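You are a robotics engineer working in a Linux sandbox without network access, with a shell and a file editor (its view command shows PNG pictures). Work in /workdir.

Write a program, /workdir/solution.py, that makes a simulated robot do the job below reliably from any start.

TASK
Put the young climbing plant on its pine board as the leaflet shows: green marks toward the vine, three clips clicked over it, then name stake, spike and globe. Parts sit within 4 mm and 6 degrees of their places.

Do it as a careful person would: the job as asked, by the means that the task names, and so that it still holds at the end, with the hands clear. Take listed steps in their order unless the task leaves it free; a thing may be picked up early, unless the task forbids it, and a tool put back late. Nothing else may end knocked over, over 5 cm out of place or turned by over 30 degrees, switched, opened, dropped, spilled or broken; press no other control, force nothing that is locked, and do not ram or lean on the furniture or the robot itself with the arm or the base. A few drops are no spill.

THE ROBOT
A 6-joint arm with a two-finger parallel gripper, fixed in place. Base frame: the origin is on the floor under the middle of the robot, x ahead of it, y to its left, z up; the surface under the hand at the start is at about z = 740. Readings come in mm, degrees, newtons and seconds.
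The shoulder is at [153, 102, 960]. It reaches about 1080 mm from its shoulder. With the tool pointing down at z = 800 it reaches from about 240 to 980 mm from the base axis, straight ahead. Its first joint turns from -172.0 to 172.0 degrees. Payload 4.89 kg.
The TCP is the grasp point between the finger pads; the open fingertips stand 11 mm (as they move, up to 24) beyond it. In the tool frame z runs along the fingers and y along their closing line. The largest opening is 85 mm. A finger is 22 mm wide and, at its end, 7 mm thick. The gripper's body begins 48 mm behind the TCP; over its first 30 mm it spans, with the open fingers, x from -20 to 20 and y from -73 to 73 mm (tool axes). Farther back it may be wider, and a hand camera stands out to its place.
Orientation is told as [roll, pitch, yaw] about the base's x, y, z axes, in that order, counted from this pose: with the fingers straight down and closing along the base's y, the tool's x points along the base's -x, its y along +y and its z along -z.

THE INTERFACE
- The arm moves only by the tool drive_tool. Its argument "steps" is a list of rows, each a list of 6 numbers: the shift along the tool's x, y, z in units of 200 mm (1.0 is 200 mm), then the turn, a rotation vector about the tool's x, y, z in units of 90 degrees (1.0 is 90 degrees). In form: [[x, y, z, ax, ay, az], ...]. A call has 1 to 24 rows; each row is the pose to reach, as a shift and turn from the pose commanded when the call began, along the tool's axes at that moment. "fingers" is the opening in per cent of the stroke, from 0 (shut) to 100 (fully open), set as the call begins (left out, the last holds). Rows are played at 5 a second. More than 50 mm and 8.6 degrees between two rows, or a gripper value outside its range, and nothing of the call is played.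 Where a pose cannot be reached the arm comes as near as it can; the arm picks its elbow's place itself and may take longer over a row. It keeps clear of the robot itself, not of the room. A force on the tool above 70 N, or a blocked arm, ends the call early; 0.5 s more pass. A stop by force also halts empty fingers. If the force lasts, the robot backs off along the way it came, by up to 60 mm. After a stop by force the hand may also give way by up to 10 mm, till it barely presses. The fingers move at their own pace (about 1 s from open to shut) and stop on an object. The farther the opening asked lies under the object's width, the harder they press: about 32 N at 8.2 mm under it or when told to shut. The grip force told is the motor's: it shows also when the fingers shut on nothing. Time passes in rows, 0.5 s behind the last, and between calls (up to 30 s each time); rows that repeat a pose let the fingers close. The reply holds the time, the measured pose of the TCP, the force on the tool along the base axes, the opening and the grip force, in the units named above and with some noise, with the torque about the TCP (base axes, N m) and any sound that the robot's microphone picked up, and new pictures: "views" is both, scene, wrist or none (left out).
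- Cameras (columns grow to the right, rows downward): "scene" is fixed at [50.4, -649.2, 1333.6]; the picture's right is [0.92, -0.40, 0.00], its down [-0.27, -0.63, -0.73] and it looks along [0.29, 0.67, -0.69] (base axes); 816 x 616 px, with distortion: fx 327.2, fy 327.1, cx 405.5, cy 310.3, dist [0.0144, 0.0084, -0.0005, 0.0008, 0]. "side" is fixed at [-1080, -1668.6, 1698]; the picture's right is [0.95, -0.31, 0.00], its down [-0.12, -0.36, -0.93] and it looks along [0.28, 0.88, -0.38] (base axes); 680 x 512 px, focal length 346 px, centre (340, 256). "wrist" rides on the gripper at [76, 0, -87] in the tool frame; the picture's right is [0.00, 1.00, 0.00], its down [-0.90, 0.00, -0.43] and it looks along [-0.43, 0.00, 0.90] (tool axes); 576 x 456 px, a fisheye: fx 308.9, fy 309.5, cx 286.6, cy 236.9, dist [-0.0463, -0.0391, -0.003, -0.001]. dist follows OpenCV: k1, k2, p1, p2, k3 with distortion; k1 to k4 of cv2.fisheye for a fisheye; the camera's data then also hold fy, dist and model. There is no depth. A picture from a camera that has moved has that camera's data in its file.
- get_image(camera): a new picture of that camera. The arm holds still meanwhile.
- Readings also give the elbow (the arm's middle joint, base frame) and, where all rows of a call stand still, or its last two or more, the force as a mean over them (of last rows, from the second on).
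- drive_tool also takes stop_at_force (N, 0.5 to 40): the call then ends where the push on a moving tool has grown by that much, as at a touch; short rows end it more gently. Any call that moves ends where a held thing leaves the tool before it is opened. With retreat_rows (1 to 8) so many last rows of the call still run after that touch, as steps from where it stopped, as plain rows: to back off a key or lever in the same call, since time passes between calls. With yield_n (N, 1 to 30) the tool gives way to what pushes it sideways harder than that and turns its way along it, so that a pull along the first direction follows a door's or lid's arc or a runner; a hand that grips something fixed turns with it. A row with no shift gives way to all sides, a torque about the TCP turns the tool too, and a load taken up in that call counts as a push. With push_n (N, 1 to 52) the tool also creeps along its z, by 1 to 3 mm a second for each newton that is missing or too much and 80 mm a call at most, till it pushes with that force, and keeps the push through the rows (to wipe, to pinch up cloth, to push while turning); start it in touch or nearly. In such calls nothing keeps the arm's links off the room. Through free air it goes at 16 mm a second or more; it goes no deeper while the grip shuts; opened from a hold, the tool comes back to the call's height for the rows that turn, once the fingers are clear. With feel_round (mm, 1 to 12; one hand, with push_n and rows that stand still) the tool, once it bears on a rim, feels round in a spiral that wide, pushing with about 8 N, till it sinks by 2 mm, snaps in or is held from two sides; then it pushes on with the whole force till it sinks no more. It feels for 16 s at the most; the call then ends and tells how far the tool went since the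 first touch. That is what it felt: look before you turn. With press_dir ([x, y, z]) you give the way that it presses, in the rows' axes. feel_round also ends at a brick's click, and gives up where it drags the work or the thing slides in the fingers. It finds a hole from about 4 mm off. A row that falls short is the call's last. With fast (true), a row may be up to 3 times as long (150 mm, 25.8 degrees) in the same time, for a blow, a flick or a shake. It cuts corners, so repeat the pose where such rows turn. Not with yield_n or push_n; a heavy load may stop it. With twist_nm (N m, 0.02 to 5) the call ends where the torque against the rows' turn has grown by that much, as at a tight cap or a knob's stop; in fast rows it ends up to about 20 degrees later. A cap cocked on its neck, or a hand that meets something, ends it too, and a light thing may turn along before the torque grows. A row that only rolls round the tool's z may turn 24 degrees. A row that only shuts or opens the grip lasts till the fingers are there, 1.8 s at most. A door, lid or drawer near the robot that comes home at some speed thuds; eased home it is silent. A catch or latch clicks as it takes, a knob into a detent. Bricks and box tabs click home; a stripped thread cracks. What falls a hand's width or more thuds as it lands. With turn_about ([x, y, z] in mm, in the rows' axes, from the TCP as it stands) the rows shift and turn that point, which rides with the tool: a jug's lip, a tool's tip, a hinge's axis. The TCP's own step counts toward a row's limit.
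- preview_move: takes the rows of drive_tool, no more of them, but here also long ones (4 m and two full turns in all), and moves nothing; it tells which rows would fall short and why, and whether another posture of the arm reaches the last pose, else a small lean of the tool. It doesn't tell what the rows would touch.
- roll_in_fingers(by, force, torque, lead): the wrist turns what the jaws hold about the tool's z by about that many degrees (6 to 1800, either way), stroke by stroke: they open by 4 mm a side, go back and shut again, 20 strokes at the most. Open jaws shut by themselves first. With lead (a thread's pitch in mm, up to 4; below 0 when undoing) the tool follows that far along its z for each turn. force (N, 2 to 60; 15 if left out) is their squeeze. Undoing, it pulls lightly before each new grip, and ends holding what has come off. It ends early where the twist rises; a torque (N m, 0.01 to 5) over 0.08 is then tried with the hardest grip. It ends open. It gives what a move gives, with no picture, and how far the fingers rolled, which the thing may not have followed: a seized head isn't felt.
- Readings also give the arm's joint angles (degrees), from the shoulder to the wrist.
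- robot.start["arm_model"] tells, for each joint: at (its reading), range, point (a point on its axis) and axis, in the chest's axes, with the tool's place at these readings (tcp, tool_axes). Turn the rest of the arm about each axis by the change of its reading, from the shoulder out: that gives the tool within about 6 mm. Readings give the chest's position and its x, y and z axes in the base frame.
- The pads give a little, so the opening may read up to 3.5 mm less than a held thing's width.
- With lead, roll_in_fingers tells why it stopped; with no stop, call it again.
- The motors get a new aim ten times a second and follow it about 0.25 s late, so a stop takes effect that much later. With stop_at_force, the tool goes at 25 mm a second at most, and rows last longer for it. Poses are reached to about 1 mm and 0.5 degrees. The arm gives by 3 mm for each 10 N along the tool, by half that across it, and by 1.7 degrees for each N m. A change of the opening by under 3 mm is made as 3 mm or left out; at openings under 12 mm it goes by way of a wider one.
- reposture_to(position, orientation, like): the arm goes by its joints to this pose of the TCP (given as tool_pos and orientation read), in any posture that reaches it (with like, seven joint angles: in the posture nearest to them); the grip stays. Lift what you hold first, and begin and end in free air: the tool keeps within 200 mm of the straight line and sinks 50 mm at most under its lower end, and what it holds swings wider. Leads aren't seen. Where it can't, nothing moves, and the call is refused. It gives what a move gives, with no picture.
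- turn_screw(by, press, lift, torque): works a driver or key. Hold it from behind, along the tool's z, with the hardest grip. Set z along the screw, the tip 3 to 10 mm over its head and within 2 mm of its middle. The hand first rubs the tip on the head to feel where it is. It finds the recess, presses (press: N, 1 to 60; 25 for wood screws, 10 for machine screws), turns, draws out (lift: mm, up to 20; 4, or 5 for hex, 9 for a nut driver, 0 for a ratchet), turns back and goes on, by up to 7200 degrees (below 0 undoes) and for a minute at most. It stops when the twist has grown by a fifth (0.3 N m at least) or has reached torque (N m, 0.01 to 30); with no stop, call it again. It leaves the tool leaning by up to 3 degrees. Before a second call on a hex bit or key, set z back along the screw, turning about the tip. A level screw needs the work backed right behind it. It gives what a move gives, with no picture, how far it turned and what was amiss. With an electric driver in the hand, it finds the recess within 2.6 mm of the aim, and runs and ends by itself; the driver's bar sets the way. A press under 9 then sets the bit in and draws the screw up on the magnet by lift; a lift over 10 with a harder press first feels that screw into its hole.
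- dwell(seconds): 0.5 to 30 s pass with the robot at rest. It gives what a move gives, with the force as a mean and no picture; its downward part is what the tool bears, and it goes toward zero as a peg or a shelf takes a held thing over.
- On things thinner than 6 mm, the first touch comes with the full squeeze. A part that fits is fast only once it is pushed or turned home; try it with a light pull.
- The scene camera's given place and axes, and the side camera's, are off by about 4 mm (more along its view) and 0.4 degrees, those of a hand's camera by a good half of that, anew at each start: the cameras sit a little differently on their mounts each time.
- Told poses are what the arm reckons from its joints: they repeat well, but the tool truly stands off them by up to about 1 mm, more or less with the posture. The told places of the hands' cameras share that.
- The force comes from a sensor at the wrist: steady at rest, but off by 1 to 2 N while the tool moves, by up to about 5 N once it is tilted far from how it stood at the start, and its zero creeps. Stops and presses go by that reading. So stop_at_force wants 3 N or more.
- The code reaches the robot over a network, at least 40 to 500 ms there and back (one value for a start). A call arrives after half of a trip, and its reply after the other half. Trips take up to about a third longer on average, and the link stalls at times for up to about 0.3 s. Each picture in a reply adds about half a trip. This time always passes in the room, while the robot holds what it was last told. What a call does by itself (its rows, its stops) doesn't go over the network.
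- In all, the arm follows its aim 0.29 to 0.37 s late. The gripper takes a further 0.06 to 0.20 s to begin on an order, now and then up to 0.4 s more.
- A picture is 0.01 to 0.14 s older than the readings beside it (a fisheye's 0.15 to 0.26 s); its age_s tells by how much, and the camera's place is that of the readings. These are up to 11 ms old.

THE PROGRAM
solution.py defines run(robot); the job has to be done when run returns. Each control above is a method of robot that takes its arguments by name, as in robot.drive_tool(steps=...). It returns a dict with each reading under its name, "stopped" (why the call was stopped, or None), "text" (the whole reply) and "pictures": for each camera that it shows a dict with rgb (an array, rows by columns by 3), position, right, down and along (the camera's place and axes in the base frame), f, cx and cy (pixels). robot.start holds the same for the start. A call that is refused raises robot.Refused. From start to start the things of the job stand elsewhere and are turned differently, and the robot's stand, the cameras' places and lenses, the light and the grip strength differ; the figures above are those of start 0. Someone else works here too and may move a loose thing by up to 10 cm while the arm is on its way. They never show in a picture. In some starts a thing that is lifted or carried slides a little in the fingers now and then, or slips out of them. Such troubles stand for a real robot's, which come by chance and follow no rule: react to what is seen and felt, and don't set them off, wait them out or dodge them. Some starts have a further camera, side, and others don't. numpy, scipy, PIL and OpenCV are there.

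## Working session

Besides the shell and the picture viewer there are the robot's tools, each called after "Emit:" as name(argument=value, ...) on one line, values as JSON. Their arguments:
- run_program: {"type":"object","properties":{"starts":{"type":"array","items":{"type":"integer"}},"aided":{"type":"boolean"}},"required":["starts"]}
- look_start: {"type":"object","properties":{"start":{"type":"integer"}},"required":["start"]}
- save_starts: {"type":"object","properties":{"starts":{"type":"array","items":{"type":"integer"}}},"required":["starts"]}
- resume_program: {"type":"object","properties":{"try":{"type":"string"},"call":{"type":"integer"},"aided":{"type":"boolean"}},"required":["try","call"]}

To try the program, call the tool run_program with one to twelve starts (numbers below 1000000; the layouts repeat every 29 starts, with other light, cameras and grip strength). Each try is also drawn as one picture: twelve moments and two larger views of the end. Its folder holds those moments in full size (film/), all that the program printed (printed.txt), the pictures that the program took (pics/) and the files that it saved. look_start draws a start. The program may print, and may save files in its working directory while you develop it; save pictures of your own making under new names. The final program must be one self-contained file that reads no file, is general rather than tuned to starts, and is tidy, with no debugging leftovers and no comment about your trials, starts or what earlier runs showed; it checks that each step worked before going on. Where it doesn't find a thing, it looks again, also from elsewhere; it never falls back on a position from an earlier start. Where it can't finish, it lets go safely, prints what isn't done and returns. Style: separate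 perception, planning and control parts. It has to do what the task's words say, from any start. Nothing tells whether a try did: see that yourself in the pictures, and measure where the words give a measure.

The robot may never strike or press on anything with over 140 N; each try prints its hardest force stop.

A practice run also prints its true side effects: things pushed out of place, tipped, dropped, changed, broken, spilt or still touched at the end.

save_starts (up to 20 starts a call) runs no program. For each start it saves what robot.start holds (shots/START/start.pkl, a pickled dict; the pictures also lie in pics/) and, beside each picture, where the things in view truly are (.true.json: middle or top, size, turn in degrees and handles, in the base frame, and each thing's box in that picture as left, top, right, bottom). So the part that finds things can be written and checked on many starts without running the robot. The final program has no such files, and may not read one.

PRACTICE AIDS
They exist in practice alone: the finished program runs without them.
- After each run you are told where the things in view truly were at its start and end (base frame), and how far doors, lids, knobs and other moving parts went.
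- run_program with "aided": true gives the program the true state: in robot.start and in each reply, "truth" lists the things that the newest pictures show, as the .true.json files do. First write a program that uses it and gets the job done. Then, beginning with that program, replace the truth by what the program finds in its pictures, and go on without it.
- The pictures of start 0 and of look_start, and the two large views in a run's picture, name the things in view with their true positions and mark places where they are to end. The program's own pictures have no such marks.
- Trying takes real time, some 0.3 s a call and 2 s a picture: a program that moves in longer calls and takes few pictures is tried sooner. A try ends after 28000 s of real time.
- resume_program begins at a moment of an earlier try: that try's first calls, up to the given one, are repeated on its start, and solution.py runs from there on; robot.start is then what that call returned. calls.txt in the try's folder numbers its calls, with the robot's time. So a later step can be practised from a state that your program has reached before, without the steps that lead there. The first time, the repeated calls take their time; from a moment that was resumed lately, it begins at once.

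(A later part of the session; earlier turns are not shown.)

```bash
cd /workdir; cat runs/079_start113/printed.txt | tail -30; wc -l src/*
```

```text
[242 525s]    [ 716.8   -1.9 1089.2] [-15.6  12.5 121.3 197.9  80.2 -21.5] [193.2  73.1] 42
[242 525s]    [ 700.7  -12.5 1055.1] [-14.3  13.5 124.  198.8  87.2 -21.6] [161.7  71.8] 42
[242 525s]    [ 678.4  -23.8 1021. ] [-12.7  14.7 127.  199.8  94.9 -21.7] [129.3  71.2] 48
[242 525s]    [649.5 -35.7 988.8] [-11.1  15.9 130.2 200.8 103.3 -21.8] [98.5 71.6] 59
[242 525s]    [653.5 -48.2 995. ] [-10.3  18.8 129.3 206.9 108.  -17.6] [93.  64.3] 48
[242 525s]    [ 654.6  -58.1 1000.2] [ -9.7  21.4 128.6 212.2 112.2 -13.8] [88.1 57.6] 39
[242 525s]    [ 653.5  -65.8 1004.2] [ -9.1  23.6 128.  216.7 115.8 -10.6] [83.6 51.8] 33
[242 525s]    [ 651.3  -71.7 1007.1] [ -8.6  25.4 127.5 220.5 118.8  -8. ] [79.2 46.8] 30
[242 525s]    [ 648.6  -76.1 1009. ] [ -8.2  26.8 127.  223.5 121.2  -5.8] [75.2 42.8] 28
[242 525s]    [ 645.1  -80.2 1010.6] [ -7.8  28.3 126.6 226.6 123.6  -3.7] [70.8 38.7] 28
[242 525s]    [ 640.9  -84.  1011.8] [ -7.4  29.7 126.2 229.6 126.   -1.6] [65.8 34.6] 26
[242 525s]    [ 637.2  -86.7 1012.4] [ -7.1  30.8 125.9 231.9 127.8   0. ] [61.6 31.5] 22
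[242 525s]    [ 633.   -89.2 1012.7] [ -6.9  31.9 125.6 234.1 129.6   1.6] [57.1 28.4] 18
[242 525s]    [ 630.   -90.7 1012.7] [ -6.7  32.7 125.4 235.7 130.8   2.7] [53.9 26.3] 15
[242 525s]    [ 626.8  -92.2 1012.6] [ -6.5  33.4 125.1 237.2 131.9   3.8] [50.5 24.1] 13
[242 525s]    [ 623.5  -93.7 1012.3] [ -6.3  34.1 124.9 238.7 133.1   4.8] [47. 22.] 10
[242 525s]    [ 619.9  -95.  1011.9] [ -6.1  34.8 124.7 240.2 134.3   5.9] [43.3 19.9] 8
[242 525s]    [ 616.2  -96.3 1011.3] [ -5.9  35.6 124.5 241.7 135.5   7. ] [39.3 17.7] 7
[242 525s]    [ 612.3  -97.5 1010.6] [ -5.7  36.3 124.3 243.2 136.7   8. ] [35.2 15.6] 5
[242 525s]    [ 608.2  -98.7 1009.7] [ -5.5  37.  124.1 244.7 137.9   9.1] [31.  13.4] 5
[242 525s]    [ 604.   -99.8 1008.6] [ -5.3  37.7 123.9 246.3 139.1  10.2] [26.5 11.3] 7
[242 525s]    [ 599.6 -100.8 1007.4] [ -5.1  38.5 123.7 247.8 140.3  11.2] [21.8  9.1] 9
[242 525s]    [ 595.  -101.7 1006. ] [ -4.9  39.2 123.5 249.3 141.5  12.3] [17.   6.9] 11
[242 525s]    [ 590.3 -102.6 1004.4] [ -4.7  39.9 123.3 250.8 142.7  13.4] [11.9  4.7] 13
[242 525s]    [ 585.5 -103.5 1002.6] [ -4.5  40.7 123.  252.3 143.9  14.4] [6.7 2.5] 15
[242 525s]    [ 580.5 -104.2 1000.6] [ -4.3  41.4 122.8 253.8 145.1  15.5] [1.3 0.3] 15
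[242 525s]    [ 575.3 -104.9  998.4] [ -4.1  42.1 122.6 255.3 146.3  16.6] [4.4 1.9] 10
[242 525s]    [ 570.  -105.6  996. ] [ -4.   42.8 122.4 256.9 147.5  17.6] [10.2  4.1] 6
[242 525s]    [ 564.6 -106.1  993.4] [ -3.8  43.6 122.2 258.4 148.7  18.7] [16.2  6.4] 1
[242 525s]    [ 564.6 -106.1  993.4] [ -3.8  43.6 122.2 258.4 148.7  18.7] [16.2  6.4] 1
   212 src/10_geometry.py
   162 src/20_parts.py
   320 src/30_vision.py
   155 src/35_search.py
    94 src/36_volume.py
   295 src/37_scene.py
   165 src/40_arm.py
   198 src/45_world.py
   471 src/50_plans.py
   108 src/60_control.py
   330 src/70_handling.py
   253 src/90_job.py
  2763 total
```

```bash
cd /workdir; cat src/90_job*
```

```text
# ======================================================================================
# The job
# ======================================================================================

class Job(Handler):
    """The steps of the leaflet, each checked before the next."""

    def __init__(self, robot):
        super().__init__(robot)
        self.done, self.trouble = [], None

    def find_bench(self):
        """Rises above everything and finds the mat and the parts."""
        arm, scene, views = self.arm, self.scene, []
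        arm.line(Pose((*arm.aim.p[:2], max(1200, arm.aim.p[2])), arm.aim.R), 30, fingers=100)
        first = float(np.clip(bearing(arm.aim.p), -35, 55))
        for yaw in [first] + sorted((-40, 10, 60), key=lambda yaw: abs(yaw - first))[1:]:
            if self.travel(Pose(500 * heading(yaw) + 1260 * Z, tool_axes(yaw))):
                views.append(self.look())
                mat, score = find_mat(views)
                if score > 0.7:
                    break
        if not views or score < 0.35:
            raise Trouble("could not find the mat")
        self.lens.cast = colour_cast(views, mat)
        scene.mat = mat
        views = self.survey()
        self.lens.centre_on_pads(views)
        scene.fit_mat(views, 12.0)
        self.lens.cast = colour_cast(views, scene.mat)
        scene.leaflet = find_leaflet(views, scene.mat)
        missing = [name for name in PARTS if not scene.find(name, views)]
        for name in missing:
            if name in UNSEEN_FLOORS:
                self.search(name)
        self.locate("pot")

    def turn_pot(self):
        """Turns the pot by its rim till the arm can reach every step of the job."""
        arm, scene = self.arm, self.scene
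        for leeway in (4, 4, 3, 2, 1, 0):
            pot = scene.poses["pot"]
            goal = best_pot_pose(self.world, pot)
            shift, turn = pot.gap_to(goal)
            if shift < 8 and (turn < 1.5 or turn < 4 and stays_in_reach(self.world, pot, leeway)):
                return
            stroke = rim_stroke(self.world, pot, goal)
            if stroke is None or not self.travel(stroke[0].backed(55), RIM_SPREAD):
                raise Trouble("found no way to turn the pot")
            if scene.track("pot", [self.look("pot")]) and pot.gap_to(scene.poses["pot"])[0] < 4:
                arm.line(stroke[0], 6, stop_at_force=5)
                if 2 < arm.grip(0) < 9:
                    held = arm.pose.inverse() @ pot
                    arm.play(stroke[1:] + stroke[-1:])
                    scene.place("pot", arm.pose @ held)
                arm.grip(RIM_SPREAD)
                arm.line(arm.aim.backed(55), 15)
            self.locate("pot")
        raise Trouble("the pot would not turn")

    def clear_round_pot(self):
        """Moves those parts into the open that would be hard to take once board and plant stand in the pot."""
        poses = self.scene.poses
        for name in CLIPS + ROUND:
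            for _ in range(3):
                if name not in poses or flat(poses[name].p - poses["pot"].p) > 260:
                    break
                later = once_planted(self.world, poses["pot"])
                room = best_room(pick_options(later, name, poses[name], GRASPS[kind_of(name)]))
                if room >= ROOMY or not self.make_room(name, room):
                    break

    def sight_seat(self, name, view):
        """The seat of a part, from a fresh fit of what it goes into; the pot can only be fitted from above its soil."""
        scene, parent = self.scene, parent_of(name)
        seen = not overlooks(view.tool, scene.poses["pot"]) or scene.track("pot", [view], 3.0)
        if parent != "pot":
            seen = scene.track(parent, [view], 4.0)
        if not seen:
            raise Moved(f"the {parent} is not where it was")
        return seat_of(name, scene.poses)

    def seat(self, name):
        """Takes a part, puts it in its place and looks whether it sits there; a crooked one is set a second time."""
        scene, entry = self.scene, ENTRIES[kind_of(name)]
        for again in (False, True):
            if name in scene.potted and self.sits(name):
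                return
            if scene.held != name:
                self.take(name)
            if not overlooks(self.tool_for(seat_of(name, scene.poses) @ entry.outside[0]), scene.poses["pot"]):
                self.locate("pot")
            if not self.travel(self.tool_for(seat_of(name, scene.poses) @ entry.outside[0])):
                raise Trouble(f"found no way to bring the {name} to the pot")
            if not self.insert(entry, functools.partial(self.sight_seat, name)):
                raise Trouble(f"the {name} does not go in")
        if not self.sits(name):
            print(f"The {name} may sit crooked.")

    def sits(self, name):
        """Whether a part that has been let go in the pot is within its tolerance, by one view or, in doubt, by more."""
        scene, views = self.scene, []
        for wish in [None] + SIDE_VIEWS:
            if wish is None:
                view = self.look(name)
            else:
                distance, yaw, lean = wish
                view = self.look_at(scene.landmark(name), distance, scene.poses["pot"].yaw + yaw, lean, name)
            if view is None:
                continue
            scene.track("pot", [view], 3.0)
            if parent_of(name) != "pot":
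                scene.track(parent_of(name), [view], 4.0)
            if scene.track(name, views + [view]):
                views.append(view)
                shift, turn = misfit(name, scene.poses)
                if name in CLIPS + ROUND or shift < 3.8 and turn < (3.5 if len(views) == 1 else 5.0):
                    return True
        if not views:
            self.last_known[name] = scene.landmark(name)
            scene.forget(name)
            raise Trouble(f"the {name} is not in its place")
        return False

    def easiest_clip(self, name):
        """Gives the name of the next clip to the loose one that is easiest to take."""
        def ease(other):
            to_take, to_shift = (max((room for *_, room in self.options(other, grasps)), default=0)
                                 for grasps in (GRASPS["clip"], SHIFTING_GRASPS["clip"][:6]))
            return 2 * min(to_take, 10) + min(to_shift, 10)

        loose = [other for other in CLIPS if other in self.scene.poses and other not in self.scene.potted]
        if name in loose:
            self.scene.swap(name, max(loose, key=ease))

    def click(self, name):
        """Squeezes a seated clip and the board together till the clip snaps home."""
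        scene, pinch = self.scene, PINCHES[name]
        for checked in (False, True, True):
            standoffs = (pinch.standoff, pinch.pose.backed(42), pinch.pose.backed(32))
            if not any(self.travel(seat_of(name, scene.poses) @ standoff, pinch.spread) for standoff in standoffs):
                raise Trouble(f"found no way to squeeze {name}")
            view = self.look()
            self.sight_seat(name, view)
            if (scene.track(name, [view], 3.0) or checked) and self.squeeze(pinch_pose(name, scene.poses), pinch):
                return scene.place(name, seat_of(name, scene.poses))
            self.sits(name)
        raise Trouble(f"{name} did not click")

    def squeeze(self, tool, pinch):
        """Goes in from the standoff, squeezes harder step by step and comes out again. Whether a snap was heard."""
        arm = self.arm
        standoff, heard = arm.aim, len(arm.sounds)
        arm.settle(tool.backed(30))
        arm.line(tool, 5, stop_at_force=5)
        for depth in (3.5, 7, 10.5, 14) if arm.pose.gap_to(tool)[0] < 3 else ():
            if not arm.has_heard("snap", heard):
                arm.grip(pinch.width - depth)
        arm.grip(pinch.spread)
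        arm.line(standoff, 12)
        return arm.has_heard("snap", heard)

    def fit_clip(self, name):
        if name not in self.scene.potted:
            if self.scene.held != name:
                self.easiest_clip(name)
            self.seat(name)
        self.click(name)

    def attempt(self, label, step, *names):
        """Runs a step; after trouble, gets clear and runs it again."""
        for _ in range(5):
            try:
                self.recover()
                step(*names)
                self.done.append(label)
                return
            except Trouble as trouble:
                print(f"{label}: {trouble}")
                self.trouble = trouble
        raise self.trouble

    def recover(self):
        """Gets clear after trouble, if there was any, and brings the scene up to date."""
        scene, trouble, self.trouble = self.scene, self.trouble, None
        if trouble is None:
            return
        if isinstance(trouble, Dropped):
            return self.get_clear_of_dropped()
        self.back_out()
        if "pot" in scene.poses and (isinstance(trouble, Moved) or not scene.held):
            self.locate("pot")
            if isinstance(trouble, Moved) and assembly_room(self.world, scene.poses["pot"]) < 0:
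                if scene.held:
                    self.set_aside()
                self.turn_pot()

    def get_clear_of_dropped(self):
        """Draws the hand away from a part that has left the fingers, and notes where to look for that."""
        arm, scene, name = self.arm, self.scene, self.scene.held
        last = arm.pose @ scene.hold
        seat = seat_of(name, scene.poses) if parent_of(name) in scene.poses else None
        seated = seat is not None and flat(last.p - seat.p) < 6
        scene.released(seat if seated else None, seated)
        middle = last(SHAPES[kind_of(name)].centre)
        over_pot = flat(middle - scene.poses["pot"].p) < POT_RADIUS
        self.last_known[name] = np.append(middle[:2], MAT_TOP + 30 + SOIL * over_pot)
        if name in ("board", "plant") and not seated:
            self.withdraw()
            if name == "plant":
                self.shed_plant()
        else:
            arm.grip(GRASPS[kind_of(name)][0].width + ENTRIES[kind_of(name)].slack)
            self.back_out()

    def work(self):
        self.attempt("look", self.find_bench)
        self.attempt("pot", self.turn_pot)
        self.attempt("clearing", self.clear_round_pot)
        for name in PARTS[1:]:
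            self.attempt(name, self.fit_clip if name in CLIPS else self.seat, name)

    def let_go(self):
        """Lowers the held part where it is till it bears, and opens the fingers."""
        arm = self.arm
        arm.line(Pose((*arm.aim.p[:2], MAT_TOP), arm.aim.R), 5, stop_at_force=4)
        arm.release(arm.opening + 14)
        self.scene.released(arm.pose @ self.scene.hold)
        self.back_out()

    def stand_clear(self):
        """Puts down whatever is still held, and takes the hand up and away."""
        first = self.get_clear_of_dropped if isinstance(self.trouble, Dropped) else self.back_out
        self.trouble = None
        for step, holding in ((first, False), (self.set_aside, True), (self.let_go, True), (self.rise, False)):
            try:
                if self.scene.held or not holding:
                    step()
            except Dropped:
                self.scene.released(None)
            except Trouble as trouble:
                print(f"Standing clear: {trouble}")


def run(robot):
    job = Job(robot)
    try:
        job.work()
    except Trouble:
        print("Not done:", ", ".join(name for name in PARTS[1:] if name not in job.done))
    job.stand_clear()
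```

```bash
cd /workdir; cat src/70_handling*
```

```text
# ======================================================================================
# Control: looking, picking and placing
# ======================================================================================

# Views for a close look: distance, heading and lean. The heading counts from a part's own where it has a front.
CLOSE_VIEWS = {"pot": [(220, 30, 0), (200, -50, 20)], "board": [(260, 0, 0)], "plant": [(250, 35, 25)],
               "clip": [(190, 0, -10)], "stake": [(190, -40, 20), (190, 40, 20)],
               "spike": [(210, 40, 10)], "globe": [(220, 40, 10)]}
# Views for a second look at a part in the pot; the heading counts from the pot's.
SIDE_VIEWS = [(215, 45, 35), (215, -45, 35)]
# Headings, from its bearing, and leans of the views round a spot where a part may lie in any way.
ROUND_VIEWS = [(65, 20), (0, -15), (-65, 20)]
SOIL_VIEWS = [(50, 35), (0, 20), (-50, 35)]


class Handler:
    """Moves the hand about, keeps the scene up to date from its camera, and picks and places parts."""

    def __init__(self, robot):
        self.arm = Arm(robot)
        self.planner = Planner(Kinematics(robot.start))
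        self.scene = Scene()
        self.origin, self.last_known, self.missed = None, {}, []
        self.lens = Lens(self.arm.pose.inverse() @ camera_pose(robot.start["pictures"]["wrist"]))

    @property
    def world(self):
        """The planner, up to date with the scene."""
        self.planner.learn(self.scene)
        return self.planner

    @property
    def known_world(self):
        """A planner that takes no heed of parts that are unaccounted for."""
        world = self.world.supposing(self.world.load)
        world.floor = MAT_TOP
        return world

    def travel(self, goal, opening=None):
        """Goes to a pose round the obstacles. False where there is no way."""
        narrowing = opening is not None and opening < self.arm.opening - 1
        if narrowing:
            self.arm.grip(opening)
        if self.world.floor > max(MAT_TOP, self.arm.aim.p[2] - 30):
            self.rise()
        rows = self.world.path(self.arm.aim, goal, max(self.arm.opening, opening or 0))
        if rows is None:
            return False
        options = {} if opening is None or narrowing else {"fingers": opening / 0.85}
        if not self.arm.play(rows + [goal], **options):
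            raise Trouble("the arm was held up")
        return True

    def rise(self):
        """Takes the hand up above everything, as straight as the known obstacles allow."""
        world, aim = self.known_world, self.arm.aim
        for reach, swing in ((np.clip(flat(aim.p), 400, 620), 0), (480, 0), (480, -25), (480, 25)):
            yaw = bearing(aim.p) + swing
            goal = Pose(reach * heading(yaw) + 1260 * Z, tool_axes(yaw))
            rows = world.room(goal, self.arm.opening) > 20 and world.path(aim, goal, self.arm.opening)
            if rows and self.arm.play(rows + [goal]):
                return
        raise Trouble("found no way up")

    def back_out(self):
        """Goes back the way it came till the hand has room."""
        world = self.known_world
        self.arm.retrace(lambda pose: world.room(pose, self.arm.opening, plenty=13) > 12)

    def withdraw(self):
        """Draws the hand slowly out from under whatever may lean on it."""
        goal = withdrawal(self.known_world, self.arm.aim, self.arm.opening)
        if goal is None:
            self.back_out()
        else:
            self.arm.line(goal, 12, stop_at_force=7)

    def shed_plant(self):
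        """Rises over an open part of the mat, and lays the plant down there for as long as it comes up on the hand."""
        arm, world = self.arm, self.known_world
        for high, low, aside in shedding_ways(world):
            up = arm.aim.shifted(170 * Z)
            if world.room_along([arm.aim, up, up], arm.opening) > 0:
                arm.line(up, 12)
            arm.play(world.path(arm.aim, high, arm.opening) or [], 15)
            first = arm.picture("scene"), arm.pose.p
            arm.line(arm.aim.shifted(120 * Z), 15)
            if not leaves_move_along(first, (arm.picture("scene"), arm.pose.p)):
                return
            arm.line(low, 12, stop_at_force=7)
            arm.line(Pose((*aside.p[:2], arm.aim.p[2]), aside.R), 12, stop_at_force=7, fingers=100 * (arm.opening < 40))

    def look(self, target=None):
        """A picture from here, in which the held part is refitted and the other parts are checked."""
        view = View(self.arm.picture(), self.lens, self.arm.pose, self.arm.opening)
        if self.scene.held:
            self.scene.weigh(view)
        if self.scene.mat is not None:
            self.scene.follow(view, target)
        return view

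    def look_at(self, point, distance, yaw, lean, target=None):
        """A picture of a point from the best free viewpoint near the wished one; None where there is none."""
        opening = None if self.scene.held else 85
        poses = viewpoints(self.world, point, distance, yaw, lean, opening or self.arm.opening)
        poses = (pose for pose in poses if target in (None, "pot") or self.scene.in_sight(target, pose(CAMERA_PLACE), point))
        for pose in itertools.islice(poses, 4):
            if self.travel(pose, opening):
                return self.look(target)
        return None

    def survey(self, swing=0.0):
        """Pictures of the whole mat from above."""
        mat = self.scene.mat
        sides = sorted((-300, -100, 100, 300), reverse=bool(mat.local(self.arm.aim.p)[1] > 0))
        views = [self.look_at(mat((130, side, 0)), 530, mat.yaw + swing, 0) for side in sides]
        return [view for view in views if view]

    def look_round(self, name, point):
        """Pictures of a point from three sides, past what may hide it."""
        distance, pot = 190 + 0.8 * SHAPES[kind_of(name)].reach, self.scene.poses.get("pot")
        on_pot = name != "pot" and pot is not None and flat(point - pot.p) < POT_RADIUS and point[2] > pot.p[2] + SOIL - 20
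        front, angles = (pot.yaw, SOIL_VIEWS) if on_pot else (bearing(point), ROUND_VIEWS)
        wishes = [(distance, front + yaw, lean) for yaw, lean in angles]
        views = [self.look_at(point, *wish, name) or self.look_at(point, *wish) for wish in wishes]
        return [view for view in views if view]

    def search(self, name):
        """Finds a part anywhere on the bench, first where it was lost, and from other directions while it stays hidden."""
        lost = self.last_known.pop(name, None)
        for swing in (0, -40, 40):
            views = self.survey(swing)
            if lost is not None and not swing:
                views += self.look_round(name, lost)
            if views and self.scene.refind(name, views, [None] if lost is None else [lost, None]):
                return
        raise Trouble(f"could not find the {name}")

    def look_closely(self, name):
        """The usual close pictures of a part, and whether they all show it at its believed pose."""
        scene, views = self.scene, []
        in_pot = name in scene.potted or name == "pot" and scene.potted
        for distance, yaw, lean in SIDE_VIEWS if in_pot else CLOSE_VIEWS[kind_of(name)]:
            pose, point = scene.poses["pot" if in_pot else name], scene.landmark(name)
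            front = pose.yaw if in_pot or name in ("plant", "stake") and pose.tilt < 30 else bearing(point)
            view = self.look_at(point, distance, front + yaw, lean, name)
            if view is not None:
                views.append(view)
                if not scene.track(name, views):
                    return [view], False
        return views, bool(views)

    def locate(self, name, thorough=False):
        """Close pictures that agree on where a part is; follows it where it has been moved or has fallen."""
        scene = self.scene
        for _ in range(5):
            if name not in scene.poses:
                self.search(name)
            point = scene.landmark(name)
            views, seen = self.look_closely(name)
            if seen and scene.is_plain(name) and not thorough:
                return views
            if name in scene.potted:
                scene.potted.remove(name)
            if not seen and views and scene.find(name, views, point) and flat(scene.landmark(name) - point) > 12:
                continue
            views += self.look_round(name, point)
            share = scene.shares[name] if views and scene.track(name, views) else 0.0
            if not (views and scene.refind(name, views, [point], share)):
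                self.search(name)
            elif flat(scene.landmark(name) - point) < 50:
                return views
        raise Trouble(f"could not get a clear look at the {name}")

    def options(self, name, grasps):
        """Ways to take a part; one in the pot only as it was put in."""
        part = self.scene.poses[name]
        if name not in self.scene.potted:
            return pick_options(self.world, name, part, grasps)
        front = seat_of(name, self.scene.poses).R[:, 0]
        options = pick_options(self.world, name, part, grasps, PARTS)
        return [option for option in options if (part @ option[0]).R[:, 0] @ front > 0.97]

    def pick(self, name, views, options):
        """Grasps and lifts a part. False, with the hand clear and empty, where it wasn't there as expected."""
        scene, arm = self.scene, self.arm
        for stance, grasp, _ in sorted(options, key=lambda option: self.missed.count(option[1]) // 2)[:4]:
            planned = scene.poses[name]
            if self.travel(planned @ stance @ grasp.standoff, grasp.spread):
                break
        else:
            raise Trouble(f"found no way to the {name}")
        if not scene.track(name, views + [self.look(name)], 3.0):
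            self.missed.append(grasp)
            return False
        if planned.gap_to(scene.poses[name])[0] > 6:
            return False
        part, standoff = scene.poses[name] @ stance, arm.aim
        tool = part @ grasp.pose
        if self.world.supposing(**{name: None}).room(tool, grasp.spread, ["floor", *scene.potted, "pot"]) < 0:
            return False
        arm.settle(tool.toward(part @ grasp.standoff, 0.35))
        arm.line(tool.backed(-grasp.dip), 5, stop_at_force=5)
        if arm.pose.gap_to(tool)[0] > 3 or not -grasp.give < arm.grip(grasp.shut) - grasp.width < 2.5:
            self.missed.append(grasp)
            arm.grip(grasp.spread)
            arm.line(standoff, 12)
            return False
        self.missed.clear()
        arm.watch_grip(grasp.shut, grasp.width - grasp.give)
        scene.lifted(name, grasp.pose.inverse(), grasp in GRASPS["clip"])
        self.origin = part
        if not arm.line(lift_of(self.world, arm.aim, upward_of(name, part), arm.opening), 10):
            raise Trouble(f"the {name} did not come up")
        self.look()
        return True

    def take(self, name):
        """Picks a part up in a grasp that can seat it, first shifting it or its neighbour where need be."""
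        misses = 0
        for _ in range(7):
            views = self.locate(name, thorough=misses > 1)
            seat = seat_of(name, self.scene.poses)
            grasps = [grasp for grasp in GRASPS[kind_of(name)] if entry_room(self.world, name, seat, grasp) > 0]
            options = self.options(name, grasps)
            if best_room(options) < ROOMY and self.make_room(name, best_room(options), views):
                continue
            if not options:
                raise Trouble(f"the {name} cannot be grasped where it is")
            if self.pick(name, views, options):
                return
            misses += 1
        raise Trouble(f"could not pick up the {name}")

    def make_room(self, name, room, views=None):
        """Tries to move a hemmed-in or fallen part, or its neighbour, to a better place. False if that would not help."""
        scene = self.scene
        other = name not in scene.potted and part_to_shift(self.world, name, scene.loose, room)
        if other:
            views = views if views and other == name else self.locate(other)
            options = shifting_options(self.world, other, scene.poses[other])
            if options and self.pick(other, views, options):
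                self.set_aside()
        return bool(other)

    def set_aside(self):
        """Stands the held part up, or lays it on a free spot, or else back where it was."""
        scene, name = self.scene, self.scene.held
        seats = (seat for ready in ((True, False) if name == "plant" else (True,))
                 for seat in itertools.islice(standing_seats(self.world, name, scene.hold, self.arm.opening, ready), 6))
        seat = next((seat for seat in seats if self.travel(self.tool_for(seat @ STOWING.outside[0]))), None)
        if seat and self.insert(STOWING, functools.partial(self.sight_stand, scene.mat.inverse() @ seat), potted=False):
            return
        may_lie = kind_of(name) in STANCES
        spots = free_spots(self.world, scene.poses["pot"], name, scene.hold, self.arm.opening) if may_lie else ()
        if not any(self.put_down(spot) for spot in itertools.chain(itertools.islice(spots, 6), [self.origin])):
            raise Trouble(f"found no place to put down the {name}")

    def sight_stand(self, stand, view):
        """A seat in a holder on the mat, from a fresh fit of that holder."""
        self.scene.fit_holders(view, self.scene.mat(stand.p))
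        return self.scene.mat @ stand

    def put_down(self, spot):
        """Lowers the held part till it bears, and lets go. False where the way isn't free."""
        scene, arm = self.scene, self.arm
        upward = upward_of(scene.held, spot)
        if not self.travel(self.tool_for(spot.shifted(50 * upward))):
            return False
        self.look()
        if self.world.supposing().room(self.tool_for(spot), arm.opening + 14, ["floor"]) < 1:
            return False
        arm.settle(self.tool_for(spot.shifted(35 * upward)))
        arm.line(self.tool_for(spot), 5, stop_at_force=4)
        arm.release(arm.opening + 14)
        scene.released(arm.pose @ scene.hold)
        arm.line(arm.aim.backed(55), 12)
        return True

    def tool_for(self, part):
        """The tool pose that brings the held part to a pose."""
        return part @ self.scene.hold.inverse()

    def insert(self, entry, sight, potted=True):
        """From the first pose of an entry, leads the held part to the seat that `sight` gives, and lets go of it there.

        False where it does not go in.
        """
        scene, arm = self.scene, self.arm
        seat = sight(self.look())
        if not self.can_lead(seat, entry):
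            return False
        for pose in entry.outside[1:]:
            arm.settle(self.tool_for(seat @ pose))
        for nudge in entry.nudges:
            seat = sight(self.look())
            if not self.can_lead(seat, entry):
                return False
            passed = [self.tool_for(seat @ entry.outside[-1].shifted(nudge))]
            arm.settle(passed[0])
            for pose in entry.inside:
                if not arm.line(self.tool_for(seat @ pose.shifted(nudge)), 4, stop_at_force=4.5):
                    break
                passed.append(arm.aim)
            if self.is_home(seat, entry, sight):
                part = arm.pose @ scene.hold
                arm.release(arm.opening + entry.slack)
                scene.released(part, potted)
                arm.line(entry.way_out(arm.aim, seat), 12)
                return True
            for pose in passed[::-1]:
                arm.line(pose, 6)
        return False

    def can_lead(self, seat, entry):
        """Whether the arm's links stay free on the way to a seat, the way the part now sits in the fingers."""
        world = self.world.supposing()
        tools = [self.tool_for(seat @ pose) for pose in (entry.outside[-1], entry.inside[-1])]
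        postures = [world.kin.joints(tool, 4) for tool in tools]
        return all(q is not None and world.room(tool, self.arm.opening, list(world.things), q, 1) > 0
                   for tool, q in zip(tools, postures))

    def is_home(self, seat, entry, sight):
        """Whether the held part has gone deep enough; a clip is looked at for that."""
        if self.scene.held not in CLIPS:
            return entry.home[0] < seat.local((self.arm.pose @ self.scene.hold).p)[2] < entry.home[1]
        x, y, z = sight(self.look()).local((self.arm.pose @ self.scene.hold).p)
        return x > -4.5 and abs(y) < 2 and abs(z) < 3
```

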